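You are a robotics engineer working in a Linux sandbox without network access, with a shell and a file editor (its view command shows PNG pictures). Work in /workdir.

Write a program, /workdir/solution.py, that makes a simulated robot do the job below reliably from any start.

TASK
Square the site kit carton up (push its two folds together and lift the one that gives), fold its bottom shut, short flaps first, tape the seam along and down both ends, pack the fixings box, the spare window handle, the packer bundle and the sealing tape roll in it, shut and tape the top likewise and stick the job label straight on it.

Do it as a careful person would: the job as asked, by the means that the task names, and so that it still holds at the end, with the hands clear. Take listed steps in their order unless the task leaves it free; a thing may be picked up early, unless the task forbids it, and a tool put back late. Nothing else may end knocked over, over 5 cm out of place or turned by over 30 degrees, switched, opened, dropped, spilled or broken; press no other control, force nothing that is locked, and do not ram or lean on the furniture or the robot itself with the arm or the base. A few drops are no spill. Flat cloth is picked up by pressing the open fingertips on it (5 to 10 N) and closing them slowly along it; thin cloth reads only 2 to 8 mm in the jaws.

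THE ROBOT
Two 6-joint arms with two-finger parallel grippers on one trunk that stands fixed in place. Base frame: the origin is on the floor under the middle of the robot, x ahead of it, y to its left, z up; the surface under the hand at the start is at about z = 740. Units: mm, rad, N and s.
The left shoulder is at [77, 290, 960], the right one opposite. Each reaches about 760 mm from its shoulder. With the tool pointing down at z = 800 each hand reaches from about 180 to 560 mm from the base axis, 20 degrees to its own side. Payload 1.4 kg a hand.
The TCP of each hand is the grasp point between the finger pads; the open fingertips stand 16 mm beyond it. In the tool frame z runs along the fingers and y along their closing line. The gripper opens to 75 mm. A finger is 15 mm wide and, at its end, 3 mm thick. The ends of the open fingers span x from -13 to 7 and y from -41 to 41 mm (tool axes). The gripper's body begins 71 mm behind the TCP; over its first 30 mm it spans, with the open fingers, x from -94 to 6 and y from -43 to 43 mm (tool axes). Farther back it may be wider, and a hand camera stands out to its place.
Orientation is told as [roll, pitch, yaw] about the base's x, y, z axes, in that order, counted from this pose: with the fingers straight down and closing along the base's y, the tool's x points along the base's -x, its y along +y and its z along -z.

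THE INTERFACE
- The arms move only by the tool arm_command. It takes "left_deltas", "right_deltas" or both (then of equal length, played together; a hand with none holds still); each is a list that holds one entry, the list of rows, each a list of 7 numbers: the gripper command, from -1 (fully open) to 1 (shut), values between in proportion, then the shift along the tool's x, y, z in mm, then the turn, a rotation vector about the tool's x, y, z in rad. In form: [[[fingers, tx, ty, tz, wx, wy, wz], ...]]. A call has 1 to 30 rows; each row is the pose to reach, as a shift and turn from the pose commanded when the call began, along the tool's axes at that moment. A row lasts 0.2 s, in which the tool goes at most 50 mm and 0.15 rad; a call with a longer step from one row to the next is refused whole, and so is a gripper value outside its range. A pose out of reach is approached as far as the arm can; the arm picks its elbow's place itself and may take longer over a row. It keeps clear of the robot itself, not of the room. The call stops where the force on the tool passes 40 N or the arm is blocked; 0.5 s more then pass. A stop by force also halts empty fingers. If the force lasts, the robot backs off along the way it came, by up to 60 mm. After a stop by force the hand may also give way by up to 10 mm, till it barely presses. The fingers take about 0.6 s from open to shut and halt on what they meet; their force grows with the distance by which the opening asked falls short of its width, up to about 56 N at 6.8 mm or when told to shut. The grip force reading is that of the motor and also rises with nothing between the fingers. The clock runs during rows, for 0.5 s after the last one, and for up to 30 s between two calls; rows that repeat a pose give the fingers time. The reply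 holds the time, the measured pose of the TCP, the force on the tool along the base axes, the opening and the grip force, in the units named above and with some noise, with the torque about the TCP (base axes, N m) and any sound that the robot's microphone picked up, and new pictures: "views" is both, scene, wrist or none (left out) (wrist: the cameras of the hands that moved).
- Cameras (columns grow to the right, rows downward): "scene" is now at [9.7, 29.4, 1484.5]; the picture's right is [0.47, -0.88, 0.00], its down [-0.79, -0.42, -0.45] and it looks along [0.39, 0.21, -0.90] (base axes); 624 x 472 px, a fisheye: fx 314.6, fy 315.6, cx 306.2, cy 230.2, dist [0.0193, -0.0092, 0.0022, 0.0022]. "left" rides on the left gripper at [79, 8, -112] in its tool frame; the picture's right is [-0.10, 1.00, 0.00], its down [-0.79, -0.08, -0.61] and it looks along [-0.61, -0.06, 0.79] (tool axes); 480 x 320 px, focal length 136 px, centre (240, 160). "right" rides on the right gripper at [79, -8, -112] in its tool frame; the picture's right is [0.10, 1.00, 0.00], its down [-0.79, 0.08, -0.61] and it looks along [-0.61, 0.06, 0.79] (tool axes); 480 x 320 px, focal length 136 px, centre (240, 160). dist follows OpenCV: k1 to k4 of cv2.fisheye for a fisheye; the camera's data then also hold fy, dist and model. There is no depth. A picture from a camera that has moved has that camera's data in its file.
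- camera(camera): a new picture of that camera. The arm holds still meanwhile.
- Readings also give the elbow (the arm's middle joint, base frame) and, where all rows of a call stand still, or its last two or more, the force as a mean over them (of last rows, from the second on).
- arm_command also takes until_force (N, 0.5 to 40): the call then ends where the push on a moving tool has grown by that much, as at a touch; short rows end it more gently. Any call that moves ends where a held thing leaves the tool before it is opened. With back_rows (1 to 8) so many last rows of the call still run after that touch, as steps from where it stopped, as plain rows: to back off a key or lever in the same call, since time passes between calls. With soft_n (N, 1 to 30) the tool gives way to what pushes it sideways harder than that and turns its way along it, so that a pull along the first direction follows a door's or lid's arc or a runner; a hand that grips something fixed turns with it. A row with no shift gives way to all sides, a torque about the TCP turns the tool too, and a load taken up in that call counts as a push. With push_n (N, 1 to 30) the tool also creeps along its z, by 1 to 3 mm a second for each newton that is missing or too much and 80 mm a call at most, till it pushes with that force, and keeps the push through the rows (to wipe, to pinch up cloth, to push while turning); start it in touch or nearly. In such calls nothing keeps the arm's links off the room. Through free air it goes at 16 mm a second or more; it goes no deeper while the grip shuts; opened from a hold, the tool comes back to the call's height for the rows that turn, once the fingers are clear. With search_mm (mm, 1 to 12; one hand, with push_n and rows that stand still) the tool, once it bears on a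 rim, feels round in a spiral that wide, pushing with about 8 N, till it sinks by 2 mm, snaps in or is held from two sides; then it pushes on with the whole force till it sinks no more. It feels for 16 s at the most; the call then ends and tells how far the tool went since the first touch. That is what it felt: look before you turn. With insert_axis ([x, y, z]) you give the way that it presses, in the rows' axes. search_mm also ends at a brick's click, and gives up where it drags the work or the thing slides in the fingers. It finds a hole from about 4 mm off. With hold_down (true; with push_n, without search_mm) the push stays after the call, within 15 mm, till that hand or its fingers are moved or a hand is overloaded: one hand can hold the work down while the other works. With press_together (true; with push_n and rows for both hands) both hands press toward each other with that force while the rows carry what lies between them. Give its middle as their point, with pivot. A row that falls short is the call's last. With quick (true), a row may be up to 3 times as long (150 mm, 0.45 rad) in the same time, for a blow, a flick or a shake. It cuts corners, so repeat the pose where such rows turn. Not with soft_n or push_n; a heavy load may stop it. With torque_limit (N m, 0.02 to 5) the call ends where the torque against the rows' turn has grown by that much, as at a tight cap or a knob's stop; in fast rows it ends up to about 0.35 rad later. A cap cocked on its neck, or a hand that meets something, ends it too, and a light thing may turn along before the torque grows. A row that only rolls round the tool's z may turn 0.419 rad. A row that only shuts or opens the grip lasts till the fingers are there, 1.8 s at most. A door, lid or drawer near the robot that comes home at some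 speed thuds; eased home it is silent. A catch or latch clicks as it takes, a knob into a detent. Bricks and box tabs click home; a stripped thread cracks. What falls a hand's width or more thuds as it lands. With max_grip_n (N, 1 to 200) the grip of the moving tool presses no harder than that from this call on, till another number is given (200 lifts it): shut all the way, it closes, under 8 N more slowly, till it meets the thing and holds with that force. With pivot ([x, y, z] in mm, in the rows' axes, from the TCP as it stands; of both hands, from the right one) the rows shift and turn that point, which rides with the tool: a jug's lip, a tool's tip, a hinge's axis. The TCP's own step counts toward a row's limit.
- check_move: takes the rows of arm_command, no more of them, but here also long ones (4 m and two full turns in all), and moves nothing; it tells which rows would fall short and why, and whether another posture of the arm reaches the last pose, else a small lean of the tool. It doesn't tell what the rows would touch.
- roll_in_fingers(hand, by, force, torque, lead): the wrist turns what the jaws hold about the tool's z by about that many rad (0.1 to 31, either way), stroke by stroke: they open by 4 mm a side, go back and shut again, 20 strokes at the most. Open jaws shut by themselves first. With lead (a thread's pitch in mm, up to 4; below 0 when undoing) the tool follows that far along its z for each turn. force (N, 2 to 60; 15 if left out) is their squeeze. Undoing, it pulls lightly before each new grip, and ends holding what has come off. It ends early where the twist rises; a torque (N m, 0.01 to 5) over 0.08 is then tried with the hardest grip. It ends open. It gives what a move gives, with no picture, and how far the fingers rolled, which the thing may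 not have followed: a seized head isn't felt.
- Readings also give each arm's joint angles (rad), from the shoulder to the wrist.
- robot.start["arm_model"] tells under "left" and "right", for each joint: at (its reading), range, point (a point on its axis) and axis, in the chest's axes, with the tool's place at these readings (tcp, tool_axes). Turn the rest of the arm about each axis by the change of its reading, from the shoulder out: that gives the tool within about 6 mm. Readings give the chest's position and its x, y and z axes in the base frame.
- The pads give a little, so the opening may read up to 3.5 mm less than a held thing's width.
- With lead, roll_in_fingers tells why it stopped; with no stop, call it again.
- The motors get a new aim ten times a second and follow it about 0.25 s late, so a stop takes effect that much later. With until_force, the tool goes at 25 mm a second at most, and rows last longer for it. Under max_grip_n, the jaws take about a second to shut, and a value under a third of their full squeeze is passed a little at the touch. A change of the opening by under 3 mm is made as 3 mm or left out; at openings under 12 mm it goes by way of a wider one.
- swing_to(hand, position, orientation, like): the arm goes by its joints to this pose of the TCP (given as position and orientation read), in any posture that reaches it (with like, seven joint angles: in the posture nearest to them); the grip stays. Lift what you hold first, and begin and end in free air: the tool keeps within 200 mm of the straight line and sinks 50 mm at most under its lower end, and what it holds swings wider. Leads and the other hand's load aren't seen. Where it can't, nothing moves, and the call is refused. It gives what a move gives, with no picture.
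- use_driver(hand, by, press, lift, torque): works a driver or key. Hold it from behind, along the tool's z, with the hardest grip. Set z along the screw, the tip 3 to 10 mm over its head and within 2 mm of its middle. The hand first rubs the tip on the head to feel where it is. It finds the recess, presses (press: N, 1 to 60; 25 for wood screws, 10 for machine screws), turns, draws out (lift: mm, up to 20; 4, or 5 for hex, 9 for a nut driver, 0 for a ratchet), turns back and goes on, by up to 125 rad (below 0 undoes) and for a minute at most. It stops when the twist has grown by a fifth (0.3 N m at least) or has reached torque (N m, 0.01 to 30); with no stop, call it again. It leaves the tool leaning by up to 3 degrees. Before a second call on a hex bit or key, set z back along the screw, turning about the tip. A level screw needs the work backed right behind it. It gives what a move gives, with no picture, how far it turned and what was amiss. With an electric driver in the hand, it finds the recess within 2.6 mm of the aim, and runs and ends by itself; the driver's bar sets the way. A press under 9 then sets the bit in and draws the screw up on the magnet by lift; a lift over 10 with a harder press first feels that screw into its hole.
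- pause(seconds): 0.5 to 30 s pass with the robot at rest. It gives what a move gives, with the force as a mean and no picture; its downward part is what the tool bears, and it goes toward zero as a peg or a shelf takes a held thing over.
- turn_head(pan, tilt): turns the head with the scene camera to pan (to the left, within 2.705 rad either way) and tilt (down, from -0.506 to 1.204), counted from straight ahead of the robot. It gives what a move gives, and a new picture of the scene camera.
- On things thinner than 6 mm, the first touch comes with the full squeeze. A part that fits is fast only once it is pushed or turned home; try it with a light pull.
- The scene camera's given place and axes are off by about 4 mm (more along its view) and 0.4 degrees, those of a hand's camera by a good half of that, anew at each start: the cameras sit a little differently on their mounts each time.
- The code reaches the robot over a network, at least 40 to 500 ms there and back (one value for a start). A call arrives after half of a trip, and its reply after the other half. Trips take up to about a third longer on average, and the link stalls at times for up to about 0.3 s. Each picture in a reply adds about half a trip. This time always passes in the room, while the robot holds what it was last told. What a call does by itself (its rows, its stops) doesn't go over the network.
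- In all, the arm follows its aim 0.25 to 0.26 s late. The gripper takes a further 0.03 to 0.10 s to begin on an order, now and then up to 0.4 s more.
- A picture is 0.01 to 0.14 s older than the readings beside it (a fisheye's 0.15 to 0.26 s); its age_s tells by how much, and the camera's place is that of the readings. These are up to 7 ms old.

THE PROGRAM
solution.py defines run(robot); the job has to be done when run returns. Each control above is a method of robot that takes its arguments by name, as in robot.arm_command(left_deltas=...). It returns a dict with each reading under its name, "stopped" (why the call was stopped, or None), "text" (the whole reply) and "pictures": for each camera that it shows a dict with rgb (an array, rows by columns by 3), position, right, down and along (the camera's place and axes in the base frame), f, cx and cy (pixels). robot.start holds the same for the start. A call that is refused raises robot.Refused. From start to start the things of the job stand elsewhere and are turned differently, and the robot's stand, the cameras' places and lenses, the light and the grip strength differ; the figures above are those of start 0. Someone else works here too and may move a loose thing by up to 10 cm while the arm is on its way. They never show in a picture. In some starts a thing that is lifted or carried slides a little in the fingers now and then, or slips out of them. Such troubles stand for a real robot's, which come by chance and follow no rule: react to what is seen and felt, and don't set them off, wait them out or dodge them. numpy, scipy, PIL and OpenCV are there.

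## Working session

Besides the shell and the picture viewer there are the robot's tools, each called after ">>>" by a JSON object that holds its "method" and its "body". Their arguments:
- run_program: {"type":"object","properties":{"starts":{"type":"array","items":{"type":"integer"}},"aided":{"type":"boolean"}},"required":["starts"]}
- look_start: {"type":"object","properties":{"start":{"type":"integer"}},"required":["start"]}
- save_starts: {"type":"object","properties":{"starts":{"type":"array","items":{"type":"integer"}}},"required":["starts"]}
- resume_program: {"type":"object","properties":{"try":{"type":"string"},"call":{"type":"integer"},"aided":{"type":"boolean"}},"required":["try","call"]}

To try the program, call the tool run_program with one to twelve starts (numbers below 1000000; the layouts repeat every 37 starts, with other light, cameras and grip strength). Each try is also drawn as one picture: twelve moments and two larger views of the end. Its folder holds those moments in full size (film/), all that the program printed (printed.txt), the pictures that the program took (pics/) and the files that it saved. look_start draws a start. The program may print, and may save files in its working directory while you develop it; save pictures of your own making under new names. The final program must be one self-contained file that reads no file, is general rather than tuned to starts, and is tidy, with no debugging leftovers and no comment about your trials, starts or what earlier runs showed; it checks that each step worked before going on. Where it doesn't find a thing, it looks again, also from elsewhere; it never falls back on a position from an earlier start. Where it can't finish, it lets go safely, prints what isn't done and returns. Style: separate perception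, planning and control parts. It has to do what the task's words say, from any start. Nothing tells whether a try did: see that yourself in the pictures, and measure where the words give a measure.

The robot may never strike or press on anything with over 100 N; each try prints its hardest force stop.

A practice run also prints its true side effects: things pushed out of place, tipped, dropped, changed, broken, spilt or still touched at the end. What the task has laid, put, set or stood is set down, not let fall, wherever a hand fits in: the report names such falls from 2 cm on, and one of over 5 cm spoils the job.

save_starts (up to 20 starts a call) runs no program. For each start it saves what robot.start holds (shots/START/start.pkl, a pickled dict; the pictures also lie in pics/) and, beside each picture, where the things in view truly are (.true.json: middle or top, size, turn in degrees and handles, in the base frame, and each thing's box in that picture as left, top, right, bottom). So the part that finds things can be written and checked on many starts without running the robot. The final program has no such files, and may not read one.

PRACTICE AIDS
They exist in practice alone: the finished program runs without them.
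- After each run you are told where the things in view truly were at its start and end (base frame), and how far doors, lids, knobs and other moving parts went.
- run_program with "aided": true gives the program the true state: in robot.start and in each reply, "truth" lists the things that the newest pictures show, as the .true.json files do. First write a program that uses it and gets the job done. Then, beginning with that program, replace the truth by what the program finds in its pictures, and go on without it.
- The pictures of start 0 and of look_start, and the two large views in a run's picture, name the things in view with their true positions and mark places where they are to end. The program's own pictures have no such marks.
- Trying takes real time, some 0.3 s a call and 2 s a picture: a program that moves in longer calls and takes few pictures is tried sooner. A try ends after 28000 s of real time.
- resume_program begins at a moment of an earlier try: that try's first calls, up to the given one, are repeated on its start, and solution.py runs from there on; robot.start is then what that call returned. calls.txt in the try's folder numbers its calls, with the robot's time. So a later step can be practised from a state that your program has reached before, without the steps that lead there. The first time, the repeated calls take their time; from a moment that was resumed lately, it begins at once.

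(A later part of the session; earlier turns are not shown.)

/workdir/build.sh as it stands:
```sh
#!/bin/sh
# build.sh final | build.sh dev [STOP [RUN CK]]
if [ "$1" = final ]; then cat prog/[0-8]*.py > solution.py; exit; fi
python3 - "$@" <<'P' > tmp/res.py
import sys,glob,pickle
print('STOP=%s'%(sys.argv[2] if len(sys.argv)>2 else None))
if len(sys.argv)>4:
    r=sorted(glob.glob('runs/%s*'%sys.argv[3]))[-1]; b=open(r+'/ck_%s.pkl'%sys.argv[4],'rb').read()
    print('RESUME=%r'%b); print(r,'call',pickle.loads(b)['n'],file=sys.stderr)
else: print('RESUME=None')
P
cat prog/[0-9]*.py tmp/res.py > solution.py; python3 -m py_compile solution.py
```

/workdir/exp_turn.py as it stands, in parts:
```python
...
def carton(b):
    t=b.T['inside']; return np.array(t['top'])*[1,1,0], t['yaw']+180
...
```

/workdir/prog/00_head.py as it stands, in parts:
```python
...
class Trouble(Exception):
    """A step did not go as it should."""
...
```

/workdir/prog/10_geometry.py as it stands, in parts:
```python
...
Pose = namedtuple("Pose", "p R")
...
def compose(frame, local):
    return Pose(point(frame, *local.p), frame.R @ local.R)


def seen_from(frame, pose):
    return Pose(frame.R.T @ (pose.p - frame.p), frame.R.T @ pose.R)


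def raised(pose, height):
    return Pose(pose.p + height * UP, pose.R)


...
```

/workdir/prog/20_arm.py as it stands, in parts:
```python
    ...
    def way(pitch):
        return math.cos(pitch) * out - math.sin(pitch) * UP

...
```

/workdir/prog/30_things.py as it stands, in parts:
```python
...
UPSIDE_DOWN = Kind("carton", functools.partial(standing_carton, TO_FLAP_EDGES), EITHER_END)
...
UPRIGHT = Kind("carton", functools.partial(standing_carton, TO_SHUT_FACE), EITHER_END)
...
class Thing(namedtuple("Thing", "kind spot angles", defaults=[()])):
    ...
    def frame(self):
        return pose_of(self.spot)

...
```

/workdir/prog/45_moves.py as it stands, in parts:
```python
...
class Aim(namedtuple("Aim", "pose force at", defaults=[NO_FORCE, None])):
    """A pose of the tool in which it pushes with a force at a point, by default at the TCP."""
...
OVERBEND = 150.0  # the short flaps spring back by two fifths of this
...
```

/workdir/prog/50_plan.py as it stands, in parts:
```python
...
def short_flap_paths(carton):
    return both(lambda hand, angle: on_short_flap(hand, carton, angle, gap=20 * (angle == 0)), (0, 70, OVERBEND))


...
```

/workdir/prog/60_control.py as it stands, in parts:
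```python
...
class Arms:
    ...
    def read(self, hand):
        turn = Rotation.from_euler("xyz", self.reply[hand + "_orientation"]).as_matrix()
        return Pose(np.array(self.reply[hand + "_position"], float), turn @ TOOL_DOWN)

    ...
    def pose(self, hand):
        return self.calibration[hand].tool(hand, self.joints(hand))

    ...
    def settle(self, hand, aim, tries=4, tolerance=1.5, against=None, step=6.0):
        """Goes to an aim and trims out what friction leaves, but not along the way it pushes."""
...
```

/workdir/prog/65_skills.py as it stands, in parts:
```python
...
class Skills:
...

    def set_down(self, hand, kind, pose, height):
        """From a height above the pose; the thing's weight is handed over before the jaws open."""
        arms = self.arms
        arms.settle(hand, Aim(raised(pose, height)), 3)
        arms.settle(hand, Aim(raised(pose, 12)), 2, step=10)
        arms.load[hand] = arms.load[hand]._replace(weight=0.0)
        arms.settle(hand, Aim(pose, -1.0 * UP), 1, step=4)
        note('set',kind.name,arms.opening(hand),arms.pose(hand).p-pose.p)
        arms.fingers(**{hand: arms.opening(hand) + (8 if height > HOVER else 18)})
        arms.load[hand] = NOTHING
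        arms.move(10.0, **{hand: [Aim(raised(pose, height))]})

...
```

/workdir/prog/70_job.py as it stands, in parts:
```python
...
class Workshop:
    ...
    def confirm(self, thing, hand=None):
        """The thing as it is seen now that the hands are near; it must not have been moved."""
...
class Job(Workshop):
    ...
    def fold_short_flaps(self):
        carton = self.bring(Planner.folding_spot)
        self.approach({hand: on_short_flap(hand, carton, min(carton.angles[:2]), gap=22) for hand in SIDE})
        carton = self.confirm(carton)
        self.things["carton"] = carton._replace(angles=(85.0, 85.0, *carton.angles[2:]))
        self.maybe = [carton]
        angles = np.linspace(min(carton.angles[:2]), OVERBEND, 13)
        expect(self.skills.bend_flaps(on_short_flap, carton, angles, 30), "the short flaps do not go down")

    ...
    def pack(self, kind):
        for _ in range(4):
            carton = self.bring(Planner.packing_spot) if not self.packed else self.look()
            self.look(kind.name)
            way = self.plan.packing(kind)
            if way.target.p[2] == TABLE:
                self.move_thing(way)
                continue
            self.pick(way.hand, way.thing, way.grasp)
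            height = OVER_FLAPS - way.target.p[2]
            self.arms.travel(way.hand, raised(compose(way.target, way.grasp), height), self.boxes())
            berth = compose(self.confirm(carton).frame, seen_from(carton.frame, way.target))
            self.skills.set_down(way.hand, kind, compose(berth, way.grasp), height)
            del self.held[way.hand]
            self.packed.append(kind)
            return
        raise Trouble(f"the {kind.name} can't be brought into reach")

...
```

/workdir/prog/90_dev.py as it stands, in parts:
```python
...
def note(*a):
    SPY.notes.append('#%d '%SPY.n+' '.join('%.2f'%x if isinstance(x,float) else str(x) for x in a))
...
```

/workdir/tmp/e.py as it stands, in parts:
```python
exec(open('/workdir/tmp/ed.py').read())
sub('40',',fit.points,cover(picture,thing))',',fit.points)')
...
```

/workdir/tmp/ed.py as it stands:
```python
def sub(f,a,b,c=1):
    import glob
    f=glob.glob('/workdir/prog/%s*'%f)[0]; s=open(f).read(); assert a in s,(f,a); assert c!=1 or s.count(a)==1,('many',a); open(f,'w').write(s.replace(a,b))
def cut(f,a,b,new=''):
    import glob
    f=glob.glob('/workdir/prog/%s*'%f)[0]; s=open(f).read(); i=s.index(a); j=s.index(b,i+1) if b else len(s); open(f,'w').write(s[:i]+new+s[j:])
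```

```bash
cd /workdir; cat prog/45_moves.py
```

```text
# --------------------------------------------------------------------------------------
# Planning: how the hands work on the things
# --------------------------------------------------------------------------------------

NO_FORCE = np.zeros(3)


class Aim(namedtuple("Aim", "pose force at", defaults=[NO_FORCE, None])):
    """A pose of the tool in which it pushes with a force at a point, by default at the TCP."""

    @property
    def point(self):
        return self.pose.p if self.at is None else self.at

    def shifted(self, by):
        return Aim(Pose(self.pose.p + by, self.pose.R), self.force, self.point + by)


def touching(frame, place, along, closing, force=NO_FORCE, contact=FINGERTIP):
    """The aim that brings a point of the tool to a place; all but that point are in the frame."""
    R, at = frame.R @ tool_axes(along, closing), point(frame, *place)
    return Aim(Pose(at - R @ contact, R), frame.R @ force, at)


def both(aim, values):
    """A path for each hand, with one aim for each of the values."""
    return {hand: [aim(hand, value) for value in values] for hand in SIDE}


# Squaring up: the left fingertips stop the fold that stays, the right ones lift the other.

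FLAT_FOLDS = {"left": -LENGTH / 2 * X, "right": (LENGTH / 2 + WIDTH) * X}


def at_fold(hand, frame, place, push=0.0, down=0.0):
    s = SIDE[hand]
    return touching(frame, place, leaning(35 if s > 0 else -12, 6), -X, (s * push, 0, -down))


def before_fold(hand, lying):
    angle = lying.angles[0] if hand == "right" and lying.angles[0] >= 12 else 0
    aim = opening_up(hand, lying.frame, FLAT_FOLDS[hand] - 22 * SIDE[hand] * X, angle)
    return Aim(raised(aim.pose, 0 if angle else 50))


def opening_up(hand, frame, start, angle):
    """The aim when the walls stand at an angle; start is where the fingertips met their fold."""
    def by_angle(*pairs):
        return np.interp(angle, pairs[::2], pairs[1::2])

    wall, normal = np.array([cos(angle), 0, sin(angle)]), np.array([-sin(angle), 0, cos(angle)])
    force = by_angle(0, 1, 55, 4) * normal - by_angle(0, 18, 10, 16, 30, 9, 60, 6, 105, 5, 145, 2) * wall
    if hand == "right":
        return touching(frame, start + WIDTH * (wall - X),
                        leaning(by_angle(30, -12, 100, 25), by_angle(30, 6, 100, 24)), -X, force,
                        FINGERTIP + by_angle(20, 0, 70, 20) * np.array([0, 0.42, -1]))
    return touching(frame, start + max(angle - 100, 0) * np.array([-4, 0, 2.5]),
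                    leaning(by_angle(40, 35, 90, 50), 7), -X,
                    (-force[0], 0, -4) if angle <= 100 else NO_FORCE)


# Moving the open carton, which a squeeze would skew: the left hand pinches a long bottom flap,
# turned in the flap's plane. Where it can't come level with the flap, it starts at a slant.

FlapHold = namedtuple("FlapHold", "carton spot turn slant")


def by_the_flap(hold, share, back=0.0, weight=0.0):
    """The aim at a share of the way from where the carton lies or stands to standing at the spot."""
    start, lying = hold.carton.spot, 90.0 * (hold.carton.kind is LYING)
    if lying:
        start = Spot(*point(hold.carton.frame, WIDTH * cos(hold.carton.angles[0]), 0, 0)[:2], start.yaw)
    tipped = np.interp(share, (0, 0.7), (lying, 0))
    height = (TO_SIDE * sin(tipped) + TO_FLAP_EDGES * cos(tipped)
              + np.interp(share, (0.1, 0.3, 0.8, 1), (0, 25, 25, 0)))
    level = pose_of(between(start, hold.spot, np.interp(share, (0.2, 0.8), (0, 1))), TABLE + height)
    slanted = level.R @ about_x(min(tipped, lying - hold.slant) if lying else 0)
    pinched = point(level, *about_x(tipped) @ (0, (WIDTH + CARD) / 2, HEIGHT / 2 + FLAP - 20))
    return Aim(Pose(pinched + back * slanted @ UP, slanted @ tool_axes(leaning(hold.turn, 0), Y)),
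               weight * UP, level.p)


# Turning over and carrying: the carton hangs between the two shut grippers' tips and swings
# about them. A pivot is a frame between the tips, with its y axis towards the left hand.

Hold = namedtuple("Hold", "start end half lift sweep pitches", defaults=[0.0, None])
CARTON_WEIGHT, SQUEEZE = 2.0, 8.5
SWEEP = 60.0  # how far the tools pitch along with a carton that swings


def clamping(hand, pivot, half, pitch, squeeze=0.0, bear=0.0):
    s = SIDE[hand]
    return touching(pivot, s * half * Y, (cos(pitch), -0.85 * s, -sin(pitch)), Y, (0, -s * squeeze, bear))


def swinging(hand, hold, share, squeeze=0.0):
    """The aim at a share of the way from lifting the carton to setting it down."""
    top = hold.end.p[2] + hold.lift
    pivot = blend(hold.start, hold.end, np.interp(share, (0.1, 0.75), (0, 1)))
    pivot.p[2] = np.interp(share, (0, 0.5 if hold.sweep else 0.15, 0.75, 1),
                           (hold.start.p[2], top, top, hold.end.p[2]))
    pitch = hold.pitches[hand] + np.interp(share, (0.1, 0.7), (0, hold.sweep))
    return clamping(hand, pivot, hold.half, pitch, squeeze,
                    np.interp(share, (0, 0.1, 0.9, 1), (0, 1, 1, -1)) * CARTON_WEIGHT / 2 * (squeeze > 0))


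def beside(hand, hold, at_end=False):
    """A fingertip's width from the carton, before the hold or after it."""
    return clamping(hand, hold[at_end], hold.half + 28, hold.pitches[hand] + at_end * hold.sweep)


def pivot_in(thing, place, turn=0.0):
    return compose(thing.frame, Pose(np.array(place, float), about_z(turn)))


BALANCE = 12.0  # from the walls' middle towards the open flaps, once the bottom is shut


def tipping_on_end(carton, spot):
    return Hold(pivot_in(carton, (-70, 0, TO_FLAP_EDGES - BALANCE)),
                pivot_in(Thing(ON_END, spot), (-BALANCE, 0, TO_END + 70)),
                TO_SIDE, 41.0, SWEEP)


def tipping_upright(carton, spot):
    lever = BALANCE + 32
    return Hold(pivot_in(carton, (-lever, 0, TO_END)), pose_of(spot, TABLE + TO_SHUT_FACE + lever),
                TO_SIDE, 68.0, SWEEP)


def carrying(carton, spot, by_ends):
    """The upright carton, which may be packed, is slid."""
    place, turn = (0, 0, WALL_MIDDLE[carton.kind] + 25), 90 if by_ends else 0
    return Hold(pivot_in(carton, place, turn), pivot_in(carton.moved(spot), place, turn),
                TO_END if by_ends else TO_SIDE, 0.0 if carton.kind is UPRIGHT else 10.0)


# Folding the flaps, both of a pair at once so that the pushes cancel out.

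OVERBEND = 150.0  # the short flaps spring back by two fifths of this


def on_short_flap(hand, carton, angle, push=0.0, gap=0.0):
    """The open tube stands across, so that the pads' ends can push: they don't slide, which
    would let it skew. Later the left hand has the near flap, the right hand the far one."""
    end, share = -SIDE[hand] * X, min(angle / 135, 1)
    along, face = flap_axes(end, angle)
    place = (LENGTH / 2 * end + (SHORT_HINGE - HEIGHT / 2) * UP + (CARD + 1.5 + gap) * face
             + np.interp(angle, (45, 120), (58, 47)) * along)
    if carton.kind is UPSIDE_DOWN:
        tilt = np.interp(angle, (0, 60, 150), (38, 30, 12))
        return touching(rim(carton), place - 28 * Y, leaning(SIDE[hand] * tilt, 5), -X, -push * face)
    if hand == "left":
        return touching(rim(carton), place, leaning(40 - 23 * share, 0), Y, -push * face,
                        (-9, 0, 16))
    return touching(rim(carton), place + 22 * min(2 * share, 1) * Y, leaning(-10 * share, 35 - 11 * share),
                    heading(180 + 45 * share), -push * face)


# A long flap's new crease is stiff and then gives way suddenly, so that the carton would slide
# off between two pushes. Each is first broken by a hand that pinches the flap and bears down.

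Crease = namedtuple("Crease", "hand side turn")
CREASED, CREASE_REST, LONG_FLAP_REST = 48.0, 22.0, 53.0


def creasing(crease, carton, angle, back=0.0, down=0.0):
    along, face = flap_axes(crease.side * Y, angle)
    place = crease.side * WIDTH / 2 * Y + CARD / 2 * face + (FLAP - 20 + back) * along
    aim = touching(rim(carton), place, sin(crease.turn) * X - cos(crease.turn) * along,
                   crease.side * face, contact=np.zeros(3))
    return Aim(aim.pose, -down * UP, rim(carton).p)


def on_long_flap(hand, carton, angle, push=0.0, gap=0.0):
    side = SIDE[hand] * Y
    along, face = flap_axes(side, angle)
    place = WIDTH / 2 * side - 10 * X + (CARD + 1.5 + gap) * face + np.interp(angle, (30, 90), (58, 55)) * along
    return touching(rim(carton), place, leaning(20, -SIDE[hand] * 35), Y, -push * face)


def astride_seam(carton, up=0.0, down=0.0):
    """The left hand's open fingertips, one on each long flap."""
    return touching(rim(carton), (0, 0, CARD + up), leaning(45, 0), Y, -down * UP, (5, 0, 16))


def beside_seam(carton, up=0.0, down=0.0):
    return touching(rim(carton), (0, 52, CARD + up), leaning(10, -50), Y, -down * UP)


# Taping: the gun's roller runs up the far end, along the seam and down the near end.

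ROLLER, ROLLER_RADIUS = np.array([141.5, -50.5, 29.0]), 12.0
TAPING_GRASP = Pose(np.array([-55.0, -16.5, 26.0]), tool_axes(leaning(15, 0), -Y))


def with_roller(carton, place, slope, force=NO_FORCE):
    """The roller's middle at a place in the rim's frame, the handle at a slope above the seam."""
    nose = np.array([cos(slope), 0, -sin(slope)])
    gun = np.array([nose, cross(-Y, nose), -Y]).T
    tool = compose(Pose(np.array(place, float) - gun @ ROLLER, gun), TAPING_GRASP)
    return Aim(compose(rim(carton), tool), rim(carton).R @ force, point(rim(carton), *place))


def seam_slope(x):
    return float(np.interp(x, (-55, 78), (43, 84)))


# Picking things up. For each: its width, where it may be gripped, how far the fingertips stay
# above its base, how far the jaws may lean, the hardest grip that it takes, and its weight.

Grip = namedtuple("Grip", "width xs y above lean force weight")
GRIPS = {FIXINGS: Grip(50.0, (0, -18, 18, -36, 36), 0.0, 7.0, 16.0, 20.0, 1.5),
         HANDLE: Grip(13.0, (18, 36, 52), -7.0, 3.0, 24.0, 45.0, 1.5),
         BUNDLE: Grip(29.0, (0, -18, 18, -34, 34), 0.0, 7.0, 18.0, 25.0, 0.6),
         ROLL: Grip(54.0, (0,), 0.0, 6.0, 0.0, 18.0, 0.4),
         GUN: Grip(23.0, (-62,), -16.5, 10.0, 45.0, 200.0, 5.3)}


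@functools.cache
def grasps(kind, loose=False):
    """Poses of the tool in a thing's frame, the most upright and central first. Loose ones
    reach farther, but the thing may shift as the jaws close."""
    grip, found = GRIPS[kind], []
    tilts = (0, -15, 15, -30, 30, -45, 45, -60, 60) if loose else (0, -9, 9, -18, 18, -28, 28, -40, 40)
    leans = np.linspace(-grip.lean, grip.lean, 2 * math.ceil(grip.lean / 12) + 1) if loose else (0,)
    for tilt, lean in sorted(itertools.product(tilts, leans), key=lambda pair: abs(pair[0]) + 3 * abs(pair[1])):
        for x, turn in itertools.product(grip.xs, (0, 180)):
            R = about_x(lean) @ about_y(tilt) @ about_z(turn) @ TOOL_DOWN
            lowest = min((R @ (edge, side * grip.width / 2, 16))[2] for edge in (-13, 7) for side in (-1, 1))
            found.append(Pose(np.array([x, grip.y, grip.above - lowest]), R))
    return found


# What lies in the carton has to stay below or between the swings of the short flaps. For each
# thing: places along the carton, the place across it, and the height above its floor.

FLOOR = 2 * CARD + 0.5
BERTHS = {FIXINGS: ((0,), -31, 0), HANDLE: ((-25, -16), 21, 0),
          BUNDLE: ((40, 46), 45, 0), ROLL: ((0, 8, -8), -21, 32)}


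def berths(carton, kind):
    """Frames for setting a thing down, tipped so that the gripper leans away from the flap."""
    xs, across, height = BERTHS[kind]
    return [compose(carton.frame, Pose(np.array([x, across, FLOOR + height + GRIPS[kind].width / 2 * sin(lean)]),
                                       about_x(math.copysign(lean, across))))
            for lean in ((0,) if kind is HANDLE else (8, 12, 16)) for x in xs]


# Dragging: shut fingertips press on a thing, pitched away from the shoulder, and slide it.

Press = namedtuple("Press", "hand place pitch roll")


def pressing_on(press, spot, up=0.0, down=0.0):
    place = point(pose_of(spot), *press.place) + up * UP
    out = heading(bearing(place - shoulder(press.hand)))
    return touching(BASE, place, sin(press.pitch) * out - cos(press.pitch) * UP, press.roll * out, -down * UP)


def press_places(thing, spot):
    """Where hands may press on a thing: both for the flat carton, so that it can be turned."""
    if thing.kind is not LYING:
        grip, top = GRIPS[thing.kind], max(points[:, 2].max() for _, points in thing.kind.build())
        return [{hand: (x, grip.y, top)} for hand in SIDE for x in grip.xs]
    yaw, middle = (thing.spot.yaw + spot.yaw) / 2, np.array([WIDTH / 2, 0, 2 * CARD])
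    return [{hand: np.clip(middle + SIDE[hand] * half * heading(90 - yaw + skew) - near * heading(-yaw),
                           (-95, -105, 0), (245, 105, 9)) for hand in SIDE}
            for half, near, skew in ((125, 0, 0), (150, 20, 0), (165, 40, 10), (165, 40, 25), (125, 40, -20))]


# Labelling: one hand pinches the label's free end and lays it, the other presses it on.

Pinch = namedtuple("Pinch", "hand turn roll target")
LABEL_PEEL = ((0, 0, 10), (0, 16, 10), (7, 46, 10), (7, 96, 10))  # along, up, tilt
LABEL_LAY = ((9, 80, 5), (9, 45, 5), (6, 30, 12), (2, 16, 20), (0, 8, 26))


def label_frame(feeder):
    return pose_of(feeder.spot, TABLE + FEEDER_HEIGHT)


def label_places(carton):
    """On either long flap, half way along it, and either way round."""
    return [compose(rim(carton), Pose(np.array([0, y, CARD]), about_z(yaw)))
            for y in (33, -33) for yaw in (0, 180)]


def pinching(pinch, frame, x, up, tilt, back=0.0):
    """The jaws above and below the free end of a label that would lie in that frame."""
    along = cos(tilt) * heading(pinch.turn) - sin(tilt) * UP
    place = np.array([x - LABEL_LENGTH / 2, -22 * sin(pinch.turn), up]) - back * along
    return touching(frame, place, along, pinch.roll * UP, contact=np.zeros(3))


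def on_label(hand, carton, place, up=0.0, down=0.0):
    local = rim(carton).R.T @ (place - rim(carton).p)
    return touching(rim(carton), local + up * UP, leaning(8, -35 * SIDE[hand]), Y, -down * UP)
```

```bash
cd /workdir; cat prog/60_control.py; cat prog/90_dev.py prog/95_exp.py; cat tmp/pl.py
```

```text
# --------------------------------------------------------------------------------------
# Control
# --------------------------------------------------------------------------------------

Load = namedtuple("Load", "weight centre balls")  # what a hand carries, in its tool's axes
NOTHING = Load(0.0, np.zeros(3), np.zeros((0, 4)))


class Arms:
    """Moves the hands to true poses, making up for their errors and for their softness."""

    def __init__(self, robot):
        self.robot = robot
        self.reply = robot.start
        self.calibration = {hand: Calibration.of(np.zeros(15)) for hand in SIDE}
        self.told = {hand: self.read(hand) for hand in SIDE}
        self.asked = {hand: min(self.opening(hand), WIDE_OPEN) for hand in SIDE}
        self.load = dict.fromkeys(SIDE, NOTHING)
        self.trim = {hand: np.zeros(3) for hand in SIDE}
        self.unsure = set(SIDE)  # hands whose commanded pose is not known exactly
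        self.heard = ""

    def read(self, hand):
        turn = Rotation.from_euler("xyz", self.reply[hand + "_orientation"]).as_matrix()
        return Pose(np.array(self.reply[hand + "_position"], float), turn @ TOOL_DOWN)

    def opening(self, hand):
        return float(self.reply[hand + "_opening"])

    def joints(self, hand):
        return inverse(hand, self.read(hand))

    def pose(self, hand):
        return self.calibration[hand].tool(hand, self.joints(hand))

    def tip(self, hand):
        return point(self.pose(hand), *FINGERTIP)

    def on_tool(self, hand):
        return np.vstack([self.load[hand].balls, hand_balls(max(self.opening(hand), 0.0))])

    def balls(self, hand):
        return arm_balls(hand, inverse(hand, self.pose(hand)), self.on_tool(hand))

    def sag(self, hand, pose):
        weight, centre, _ = self.load[hand]
        return give(hand, inverse(hand, pose), point(pose, *centre)) @ (weight * UP)

    def felt(self, hand, at):
        """The force that the tool puts on something at a point, from how its joints give way."""
        pose = self.pose(hand)
        bent = inverse(hand, self.told[hand]) - self.joints(hand) - self.sag(hand, pose)
        return np.linalg.lstsq(give(hand, inverse(hand, pose), at) / FRICTION[:, None],
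                               bent / FRICTION, rcond=None)[0]

    def order(self, hand, aim):
        """The pose to command for an aim."""
        q = self.calibration[hand].readings(hand, Pose(aim.pose.p + self.trim[hand], aim.pose.R))
        q += self.sag(hand, aim.pose) + give(hand, inverse(hand, aim.pose), aim.point) @ aim.force
        return forward(hand, within_limits(q))

    def play(self, rows, **options):
        for first in range(0, len(rows), 30):
            part, deltas = rows[first:first + 30], {}
            for hand in part[0]:
                p, R = self.told[hand]
                deltas[hand + "_deltas"] = [[[1 - 2 * self.asked[hand] / WIDE_OPEN,
                                              *(R.T @ (row[hand].p - p)).tolist(),
                                              *turn_between(R, row[hand].R).tolist()] for row in part]]
            self.reply = self.robot.arm_command(**deltas, **options)
            self.told.update(part[-1])
            self.heard += " " + str(self.reply.get("heard") or "")
            short = [f"{key}: {self.reply[key]}" for key in self.reply if "out of reach" in key]
            if self.reply["stopped"] or short:
                self.told = {hand: self.read(hand) for hand in SIDE}
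                self.unsure = set(SIDE)
                raise Trouble(self.reply["stopped"] or short[0])

    def move(self, step=20.0, turn=0.1, stay=0, **paths):
        """Takes each hand through its list of aims, in straight lines and in step with the other."""
        last, rows = dict(self.told), []
        for k in range(max(len(path) for path in paths.values())):
            goal = {hand: self.order(hand, path[min(k, len(path) - 1)]) for hand, path in paths.items()}
            count = math.ceil(max(max(np.linalg.norm(goal[hand].p - last[hand].p) / step,
                                      np.linalg.norm(turn_between(last[hand].R, goal[hand].R)) / turn, 1)
                                  for hand in goal))
            rows += [{hand: reachable(hand, blend(last[hand], goal[hand], n / count)) for hand in goal}
                     for n in range(1, count + 1)]
            last.update(goal)
        self.play(rows + rows[-1:] * stay)

    def reached(self, hand, aim):
        """Where the point of the tool is that the aim is about."""
        return point(self.pose(hand), *aim.pose.R.T @ (aim.point - aim.pose.p))

    def settle(self, hand, aim, tries=4, tolerance=1.5, against=None, step=6.0):
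        """Goes to an aim and trims out what friction leaves, but not along the way it pushes."""
        against = unit(aim.force) if aim.force.any() else against
        for _ in range(tries):
            self.move(step, 0.05, 1, **{hand: [aim]})
            miss = aim.point - self.reached(hand, aim)
            if against is not None:
                miss -= (miss @ against) * against
            if np.linalg.norm(miss) < tolerance:
                break
            self.trim[hand] = np.clip(self.trim[hand] + np.clip(0.6 * miss, -6, 6), -25, 25)
        return self.reached(hand, aim)

    def feel(self, hand, aim, way, far, step=4.0):
        """Steps from an aim along a way until the tool no longer follows; gives where that is."""
        last, slow = None, 0
        for distance in np.arange(8, far + 16, step):
            here = self.settle(hand, aim.shifted(distance * way), 1, 0.0, way)
            slow = slow + 1 if last is not None and (here - last) @ way < 0.3 * step else 0
            if slow == 2:
                return here
            last = here
        raise Trouble(f"the {hand} hand feels nothing where it should")

    def wait(self, seconds):
        self.reply = self.robot.pause(seconds=seconds)

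    def relax(self):
        """Stops pushing."""
        for hand in SIDE:
            self.trim[hand] = np.zeros(3)
        self.move(8.0, **{hand: [Aim(self.pose(hand))] for hand in SIDE})

    def fingers(self, force=200.0, **openings):
        if any(abs(self.asked[hand] - opening) > 1 for hand, opening in openings.items()):
            self.asked.update(openings)
            self.play([{hand: self.told[hand] for hand in openings}] * 7, max_grip_n=force)

    def travel(self, hand, goal, boxes):
        """Goes by the joints to a pose, keeping clear of the boxes and of the other arm."""
        self.trim[hand] = np.zeros(3)
        here = within_limits(inverse(hand, self.pose(hand)))
        way = route(hand, here, within_limits(inverse(hand, goal)), self.on_tool(hand), boxes,
                    self.balls(OTHER[hand]))
        if way is None:
            raise Trouble(f"the {hand} hand finds no free way")
        path = []
        for q in way:
            count = int(np.abs(q - here).max() / 0.11) + 2
            shares = [*np.linspace(0, 1, count + 1)[1:-1], 1 - 0.4 / count, 1]
            path += [Aim(forward(hand, here + (q - here) * share)) for share in shares]
            here = q
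        self.move(25.0 if self.load[hand].weight else 45.0, 0.14, 1, **{hand: path})

    def swing(self, hand, goal):
        """Lets the robot find the way, which also makes the commanded pose known exactly."""
        pose = self.order(hand, Aim(goal))
        self.reply = self.robot.swing_to(
            hand=hand, position=pose.p.tolist(), like=np.insert(inverse(hand, pose), 2, 0.0).tolist(),
            orientation=Rotation.from_matrix(pose.R @ TOOL_DOWN).as_euler("xyz").tolist())
        self.told[hand] = pose
        self.unsure.discard(hand)

    def rest(self, boxes, hands=tuple(SIDE)):
        for hand in hands:
            if np.linalg.norm(self.pose(hand).p - resting(hand).p) > 40:
                self.travel(hand, resting(hand), boxes)
            if hand in self.unsure:
                self.swing(hand, resting(hand))


class Eyes:
    """Takes pictures, with the cameras' places set right."""

    AHEAD = -0.12

    def __init__(self, robot, arms):
        self.robot, self.arms = robot, arms
        self.tints, self.pan, self.head_error = {}, None, {}

    def take(self, name):
        data = self.robot.camera(camera=name)["pictures"][name]
        camera = Camera.of(data)
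        balls = np.vstack([self.arms.balls(hand) for hand in SIDE])
        given = camera.pose
        if name in SIDE:
            camera.pose = compose(compose(self.arms.pose(name), seen_from(self.arms.read(name), given)),
                                  self.arms.calibration[name].mount)
        away = np.linalg.norm(balls[:, :3] - camera.pose.p, axis=1) > balls[:, 3] + 60
        picture = Picture(data["rgb"], camera, balls[away], self.tints.get(name))
        self.tints[name] = picture.tint
        return picture, given

    def wrist(self, hand):
        return self.take(hand)[0]

    def sighting(self, hand):
        picture, given = self.take(hand)
        return picture, self.arms.joints(hand), seen_from(self.arms.read(hand), given)

    def head(self, pan=AHEAD):
        if pan != self.pan:
            self.robot.turn_head(pan=pan, tilt=1.05)
            self.pan = pan
        picture, given = self.take("scene")
        picture.camera = picture.camera.at(compose(given, self.head_error or BASE))
        return picture

    def bench(self):
        """Finds the bench, and by it the head camera's error."""
        for pan in (self.AHEAD, -0.5, 0.3):
            picture = self.head(pan)
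            given = picture.camera.pose
            bench, fit = find_bench(picture)
            if fits(fit):
                self.head_error = seen_from(given, picture.camera.pose)
                return bench
        raise Trouble("the bench is not seen")


import pickle, traceback, time
np.set_printoptions(precision=1, suppress=True, linewidth=170)
ALLKINDS={k:v for k,v in list(globals().items()) if isinstance(v,Kind)}
def plain(x):
    if isinstance(x,Kind): return ('#kind',[k for k,v in ALLKINDS.items() if v is x][0])
    if isinstance(x,tuple) and hasattr(x,'_fields'): return ('#nt',type(x).__name__,[plain(v) for v in x])
    if isinstance(x,Camera): return ('#cam',plain(x.pose),x.focal,x.centre,x.distortion)
    if isinstance(x,dict): return {k:plain(v) for k,v in x.items() if k not in ('pictures','robot','arms','eyes','skills','arm_model','text')}
    if isinstance(x,(list,tuple)): return type(x)(plain(v) for v in x)
    return x
def fancy(x):
    if isinstance(x,tuple) and len(x) and isinstance(x[0],str) and x[0][:1]=='#':
        if x[0]=='#kind': return ALLKINDS[x[1]]
        if x[0]=='#cam': return Camera(fancy(x[1]),*x[2:])
        return globals()[x[1]](*[fancy(v) for v in x[2]])
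    if isinstance(x,dict): return {k:fancy(v) for k,v in x.items()}
    if isinstance(x,(list,tuple)): return type(x)(fancy(v) for v in x)
    return x
class Spy:
    def __init__(s,robot): s.r=robot; s.start=robot.start; s.Refused=robot.Refused; s.n=0; s.T={}; s.calls=[]; s.pics=[]; s.notes=[]; s.job=None; s.raw=None
    def __getattr__(s,name):
        def call(**k):
            r=getattr(s.r,name)(**k); s.n+=1; s.raw=r
            for t in r.get('truth') or []: s.T[t['name'].replace('site kit carton ','')]=t
            if 'left_position' in r:
                import sys; f=sys._getframe(1); st=[]
                while f: st.append('%s:%d'%(f.f_code.co_name,f.f_lineno)); f=f.f_back
                s.calls.append(dict(n=s.n,name=name,stack=st[:8],reply=plain({a:b for a,b in r.items() if a!='truth'})))
            return r
        return call
SPY=None
def note(*a):
    SPY.notes.append('#%d '%SPY.n+' '.join('%.2f'%x if isinstance(x,float) else str(x) for x in a))
def say(*a): note(*a); print(SPY.notes[-1])
_take=Eyes.take
def take(self,name):
    p,g=_take(self,name); j=SPY.job
    SPY.pics.append(dict(n=SPY.n,cam=name,rgb=SPY.raw['pictures'][name]['rgb'],picture=p,given=plain(g),things=plain(j.things),bench=plain(j.bench),truth=SPY.raw.get('truth'),step=SPY.step,q={h:self.arms.joints(h) for h in SIDE},read=plain({h:self.arms.read(h) for h in SIDE}),cal=plain(self.arms.calibration)))
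    return p,g
Eyes.take=take
def state(job): return plain(dict(job=vars(job),A=vars(job.arms),E=vars(job.eyes),n=SPY.n,T=SPY.T))
def dump():
    P=[dict(e,picture=None,camera=plain(e['picture'].camera),balls=e['picture'].arms,tint=e['picture'].tint) for e in SPY.pics]
    pickle.dump(dict(pics=P,calls=SPY.calls,notes=SPY.notes),open('log.pkl','wb')); open('notes.txt','w').write('\n'.join(SPY.notes)+'\n')
def run(robot):
    global SPY
    SPY=Spy(robot); job=SPY.job=Job(SPY); at=None; SPY.step=''
    if RESUME:
        d=fancy(pickle.loads(RESUME)); vars(job).update(d['job']); vars(job.arms).update(d['A']); vars(job.eyes).update(d['E']); SPY.n=d['n']; SPY.T=d['T']; at=d['at']
    try:
        for k,(name,step) in enumerate(dev_steps(job)):
            if at is not None and k<=at: continue
            SPY.step=name; t0=time.process_time(); job.attempt(step,TRIES); note('== %d %s'%(k,name),'cpu',time.process_time()-t0,'clock',job.arms.reply['clock'])
            pickle.dump(dict(state(job),at=k),open('ck_%d.pkl'%k,'wb'))
            if STOP is not None and k>=STOP: break
        say('ended after',k,name)
    except Exception as e:
        say('FAILED in',k,name,repr(e)); note(traceback.format_exc()); print(traceback.format_exc().splitlines()[-3])
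    finally: dump()
TRIES=1
def dev_steps(job): return job.steps()
_follow=Skills.follow
def follow(self,paths,step=6.0,stay=0):
    n=max(len(p) for p in paths.values())
    if SPY.step not in FILM or n<7 or n>15: return _follow(self,paths,step,stay)
    for k in range(0,n,2):
        m=_follow(self,{h:p[min(k,len(p)-1):k+2] for h,p in paths.items()},step,stay if k>=n-2 else 0)
        SPY.job.eyes.take('scene')
    return m
Skills.follow=follow
FILM=[]
_go=Taping.go
def go(self,*a,**k):
    _go(self,*a,**k)
    SPY.k=SPY.k+1 if 'k' in vars(SPY) else 1
    if SNAP and SPY.k%SNAP==0: SPY.job.eyes.take('scene')
Taping.go=go
SNAP=6

_bend=Skills.bend_flaps
def bend(self,on_flap,*a):
    f=self.follow; k=[0]
    def fo(*a,**kw):
        r=f(*a,**kw); k[0]+=1
        if BSNAP and k[0]%BSNAP==0: SPY.job.eyes.take('scene')
        return r
    self.follow=fo
    try: return _bend(self,on_flap,*a)
    finally: del self.follow
Skills.bend_flaps=bend
BSNAP=3
exec(open('/workdir/tmp/h4.py').read())
def f(s): return '%3.0f,%4.0f,%3.0f'%tuple(s)
import os; SHORT=os.environ.get('SHORT')
def go(n):
    L=LAY[n]; T=dict(L['things']); P=Planner(L['bench'],T); o='%2d fr%3.0f F %s'%(n,P.front,f(T['carton'].spot)); t0=time.process_time(); tm=[]; ims=[]
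    def tk():
        nonlocal t0; t=time.process_time(); tm.append(t-t0); t0=t
    def carry(c,pick):
        nonlocal o
        for k in range(3):
            s=pick(c)
            if s==c.spot: return c
            m,sh=P.carry(c,s); o+=' >%s%s(%.1f)'%('F' if sh and isinstance(sh.hold,FlapHold) else '',f(sh.landed.spot) if sh else f(s),m)
            if not sh: raise Trouble('carry')
            c=sh.landed
        raise Trouble('loop')
    try:
        def do(tr):
            nonlocal o
            if isinstance(tr,Drag): o+=' DRAG'+tr.presses[0].hand[0]; T[tr.thing.kind.name]=tr.thing.moved(tr.spot); return
            k=tr.thing.kind; o+=' %s%s'%(k.name[0],'R' if tr.hand=='right' and k is not GUN else '')+'(%.0f/%.0f)'%(math.degrees(math.acos(-tr.grasp.R[2,2])),abs(math.degrees(math.asin(tr.grasp.R[2,1]))))
            if tr.target.p[2]>TABLE+1: del T[k.name]
            else: T[k.name]=Thing(k,Spot(*tr.target.p[:2],bearing(tr.target.R[:,0])))
        for k in range(10):
            tr=P.clearing()
            if not tr: break
            do(tr)
        o+=''.join(' LEFT '+k.name for k in CONTENTS if P.in_the_way(T[k.name])); tk(); ims.append(top(T.values(),L['bench'],str(n),6.0))
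        c=T['carton']; s=P.squaring_spot(c); tk()
        if s!=c.spot: d=P.drag(c,s); o+=' drag %s(%.1f %s)'%(f(s),d.merit,[(p.pitch,p.roll) for p in d.option.presses])
        m,sh=P.stand_up(Thing(LYING,s,(90.,))); tk(); c=sh.landed; o+=' up %s(%.1f %d/%d)'%(f(c.spot),m,sh.hold.turn,sh.hold.slant)
        c=carry(c,P.folding_spot); o+=' T'
        c=carry(c._replace(angles=(85,85,0,0)),P.taping_spot); tk(); T['carton']=c; home=T[GUN.name].spot
        if SHORT: return o+' t '+' '.join('%.0f'%x for x in tm),ims
        m,tr=P.gun_to_hand(home); do(tr); o+='%s(%.1f)'%(f(T[GUN.name].spot),m); tk()
        o+=' E'; c=carry(c._replace(angles=SHUT),P.tipping_spot); m,sh=P.tip_on_end(c); c=sh.landed; o+=' end %s(%.1f)'%(f(c.spot),m)
        m,sh=P.tip_upright(c); c=sh.landed; o+=' upr %s(%.1f)'%(f(c.spot),m); tk()
        o+=' P'; c=carry(c,P.packing_spot); tk(); T['carton']=c
        for k in CONTENTS:
            for j in range(3):
                if k.name in T: o+=' %.1f'%P.into_carton(T[k.name]).merit; do(P.packing(k))
        tk(); o+=' T'; c=carry(c,P.taping_spot); tk()
        T['carton']=c; m,tr=P.gun_home(home); do(tr); o+=' L'; c=carry(c._replace(angles=SHUT),P.labelling_spot); m,p=P.labelling(c); o+=' %s %d(%.1f)'%(p.hand[0],p.turn,m); tk()
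    except Exception as e: o+=' FAIL %r'%e
    return o+' t '+' '.join('%.0f'%x for x in tm),ims
if __name__=='__main__':
    from multiprocessing import Pool
    with Pool(2) as p:
        I=[]
        for o,i in p.imap(go,[int(a) for a in sys.argv[1:]] or range(37)): print(o,flush=True); I+=i
        save(I,5)
```

```bash
cd /workdir; cat > tmp/e1.py <<'E'
exec(open('tmp/ed.py').read())
sub('65','''    def set_down(self, hand, kind, pose, height):
        """From a height above the pose; the thing's weight is handed over before the jaws open."""
        arms = self.arms
        arms.settle(hand, Aim(raised(pose, height)), 3)
        arms.settle(hand, Aim(raised(pose, 12)), 2, step=10)
''','''    def set_down(self, hand, kind, pose, height, aside=(0, 0, 0)):
        """From a height above the pose, and a step aside each time that something is in the way.
        The thing's weight is handed over before the jaws open."""
        arms = self.arms
        for _ in range(3):
            arms.settle(hand, Aim(raised(pose, height)), 3)
            if arms.settle(hand, Aim(raised(pose, 12)), 2, step=10)[2] < pose.p[2] + 22:
                break
            note('caught',arms.pose(hand).p-pose.p)
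            arms.trim[hand], pose = np.zeros(3), Pose(pose.p + aside, pose.R)
        else:
            arms.settle(hand, Aim(raised(pose, height)), 1)
            raise Trouble(f"the {kind.name} does not go down")
''')
sub('70','''            berth = compose(self.confirm(carton).frame, seen_from(carton.frame, way.target))
            self.skills.set_down(way.hand, kind, compose(berth, way.grasp), height)
''','''            frame, berth = self.confirm(carton).frame, seen_from(carton.frame, way.target)
            self.skills.set_down(way.hand, kind, compose(compose(frame, berth), way.grasp), height,
                                 -4 * np.sign(berth.p[1]) * frame.R[:, 1])
''')
sub('45','OVERBEND = 150.0  # the short flaps spring back by two fifths of this','OVERBEND = {UPSIDE_DOWN: 150.0, UPRIGHT: 142.0}  # the short flaps spring back by two fifths of this')
sub('50','(0, 70, OVERBEND))','(0, 70, OVERBEND[carton.kind]))')
sub('70','np.linspace(min(carton.angles[:2]), OVERBEND, 13)','np.linspace(min(carton.angles[:2]), OVERBEND[carton.kind], 13)')
E
python3 tmp/e1.py; sed -n 1,60p prog/30_things.py; ./build.sh dev 16 069 7
```

```text
# --------------------------------------------------------------------------------------
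# Models of the things
# --------------------------------------------------------------------------------------

Solid = namedtuple("Solid", "colour points")  # convex
Kind = namedtuple("Kind", "name build yaws")  # build(*angles) gives its solids

ANY_WAY, EITHER_END, ROUND, FACING = range(-180, 180, 10), range(-110, 70, 10), (0,), (-6, 0, 6)

LENGTH, WIDTH, HEIGHT, FLAP, CARD = 220.0, 150.0, 96.0, 74.5, 3.5
SHORT_HINGE = 44.0  # above the middle of the walls
FEEDER_HEIGHT = 75.0
LABEL_LENGTH, LABEL_WIDTH = 114.0, 76.0


def prism(colour, outline, low, high):
    return Solid(colour, np.array([(x, y, z) for x, y in outline for z in (low, high)], float))


def cuboid(colour, xs, ys, zs):
    return prism(colour, list(itertools.product(xs, ys)), *zs)


def drum(colour, x, y, radius, zs):
    outline = [(x + radius * cos(a), y + radius * sin(a)) for a in range(0, 360, 20)]
    return prism(colour, outline, *zs)


def rigid(name, yaws, *solids):
    return Kind(name, lambda: solids, yaws)


def folds(angle):
    """The four folds of the lying carton, from the one that stays to the one that gives."""
    rise = WIDTH * np.array([cos(angle), 0.0, sin(angle)])
    stays, below = np.array([-LENGTH / 2, 0, CARD]), np.array([LENGTH / 2, 0, CARD])
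    return stays, stays + rise, below, below + rise


def lying_carton(angle):
    outward = np.array([(-1, 0, -1), (-1, 0, 1), (1, 0, -1), (1, 0, 1)]) * [sin(angle), 0, 1] * CARD
    return [Solid("warm", np.array([fold + (0, end * (HEIGHT / 2 + FLAP), 0)
                                    for fold in folds(angle) + outward for end in (-1, 1)]))]


def flap_axes(end, angle):
    """Along a flap and out of its outer face; the flap stands on the wall that faces `end`."""
    return cos(angle) * UP - sin(angle) * end, cos(angle) * end + sin(angle) * UP


def standing_carton(middle, *angles):
    """Walls with their middle at that height; flaps on the +x, -x, +y and -y wall."""
    solids = [cuboid("warm", (-TO_END, TO_END), (-TO_SIDE, TO_SIDE), (0, middle + HEIGHT / 2))]
    for facing, angle in zip((0, 180, 90, 270), angles):
        end, across = heading(facing), heading(facing + 90)
        out, up, wide = ((LENGTH / 2, SHORT_HINGE, WIDTH / 2 - 2) if facing % 180 == 0
                         else (WIDTH / 2, HEIGHT / 2, LENGTH / 2))
        along, face = flap_axes(end, angle)
        hinge = out * end + (middle + up) * UP
        solids.append(Solid("warm", hinge + (CORNERS + (1, 0, 1))runs/069_start3 call 399
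```

>>> {"method": "resume_program", "body": {"try": "069_start3", "call": 399, "aided": true}}

```text
start 3: the program ran to its end; ended at 1981 s after 440 calls; force stops 0; side effects: none; picture: runs/074_start3/film.png
truly, at the start (base frame, mm): fixings box middle [391.0, 160.0, 756.0], turned 27.0 degrees; site kit carton inside top [413.0, -34.0, 818.0], turned -91.0 degrees; spare window handle middle [500.0, 365.0, 749.0], turned 68.0 degrees; packer bundle middle [597.0, 163.0, 752.0], turned 154.0 degrees; sealing tape roll middle [398.0, 319.0, 750.0], turned -102.0 degrees; job label middle [707.0, 185.0, 815.0], turned -100.0 degrees; site kit carton front bottom flap middle [369.0, -33.0, 742.0], turned to 0.0 degrees (shut 90.0, open 0.0); site kit carton left bottom flap middle [373.0, 2.0, 748.0], turned to 0.0 degrees (shut 90.0, open 0.0); site kit carton back bottom flap middle [367.0, -183.0, 751.0], turned to 0.0 degrees (shut 90.0, open 0.0); site kit carton left wall middle [456.0, 1.0, 748.0], turned to 2.0 degrees (shut 90.0, open 0.0); site kit carton back wall middle [453.0, -184.0, 751.0], turned to 178.0 degrees (shut 90.0, open 0.0); site kit carton front top flap middle [541.0, -35.0, 742.0], turned to 0.0 degrees (shut 90.0, open 0.0); site kit carton left top flap middle [538.0, 0.0, 748.0], turned to 0.0 degrees (shut 90.0, open 0.0); site kit carton back top flap middle [540.0, -185.0, 751.0], turned to 0.0 degrees (shut 90.0, open 0.0)
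truly, at the end (base frame, mm): site kit carton middle [416.0, -114.0, 790.0], turned 164.0 degrees; job label middle [439.0, -5.0, 840.0], turned -106.0 degrees
truly, parts that move: site kit carton front bottom flap turns from 90 (shut) to 0 (open) degrees: 0 at the start, 0 to 90.2 on the way, 90 at the end; site kit carton left bottom flap turns from 90 (shut) to 0 (open) degrees: 0 at the start, 0 to 89.9 on the way, 89.7 at the end; site kit carton back bottom flap turns from 90 (shut) to 0 (open) degrees: 0 at the start, 0 to 90 on the way, 90 at the end; site kit carton left wall turns from 90 (shut) to 0 (open) degrees: 2 at the start, 2 to 87.8 on the way, 87.8 at the end; site kit carton back wall turns from 90 (shut) to 0 (open) degrees: 178 at the start, 90.1 to 178 on the way, 90.4 at the end; site kit carton front top flap turns from 90 (shut) to 0 (open) degrees: 0 at the start, 0 to 90.3 on the way, 90 at the end; site kit carton left top flap turns from 90 (shut) to 0 (open) degrees: 0 at the start, -0.4 to 144.2 on the way, 89.8 at the end; site kit carton back top flap turns from 90 (shut) to 0 (open) degrees: 0 at the start, 0 to 90.1 on the way, 90.1 at the end
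#839 ended after 16 stick the label on
```

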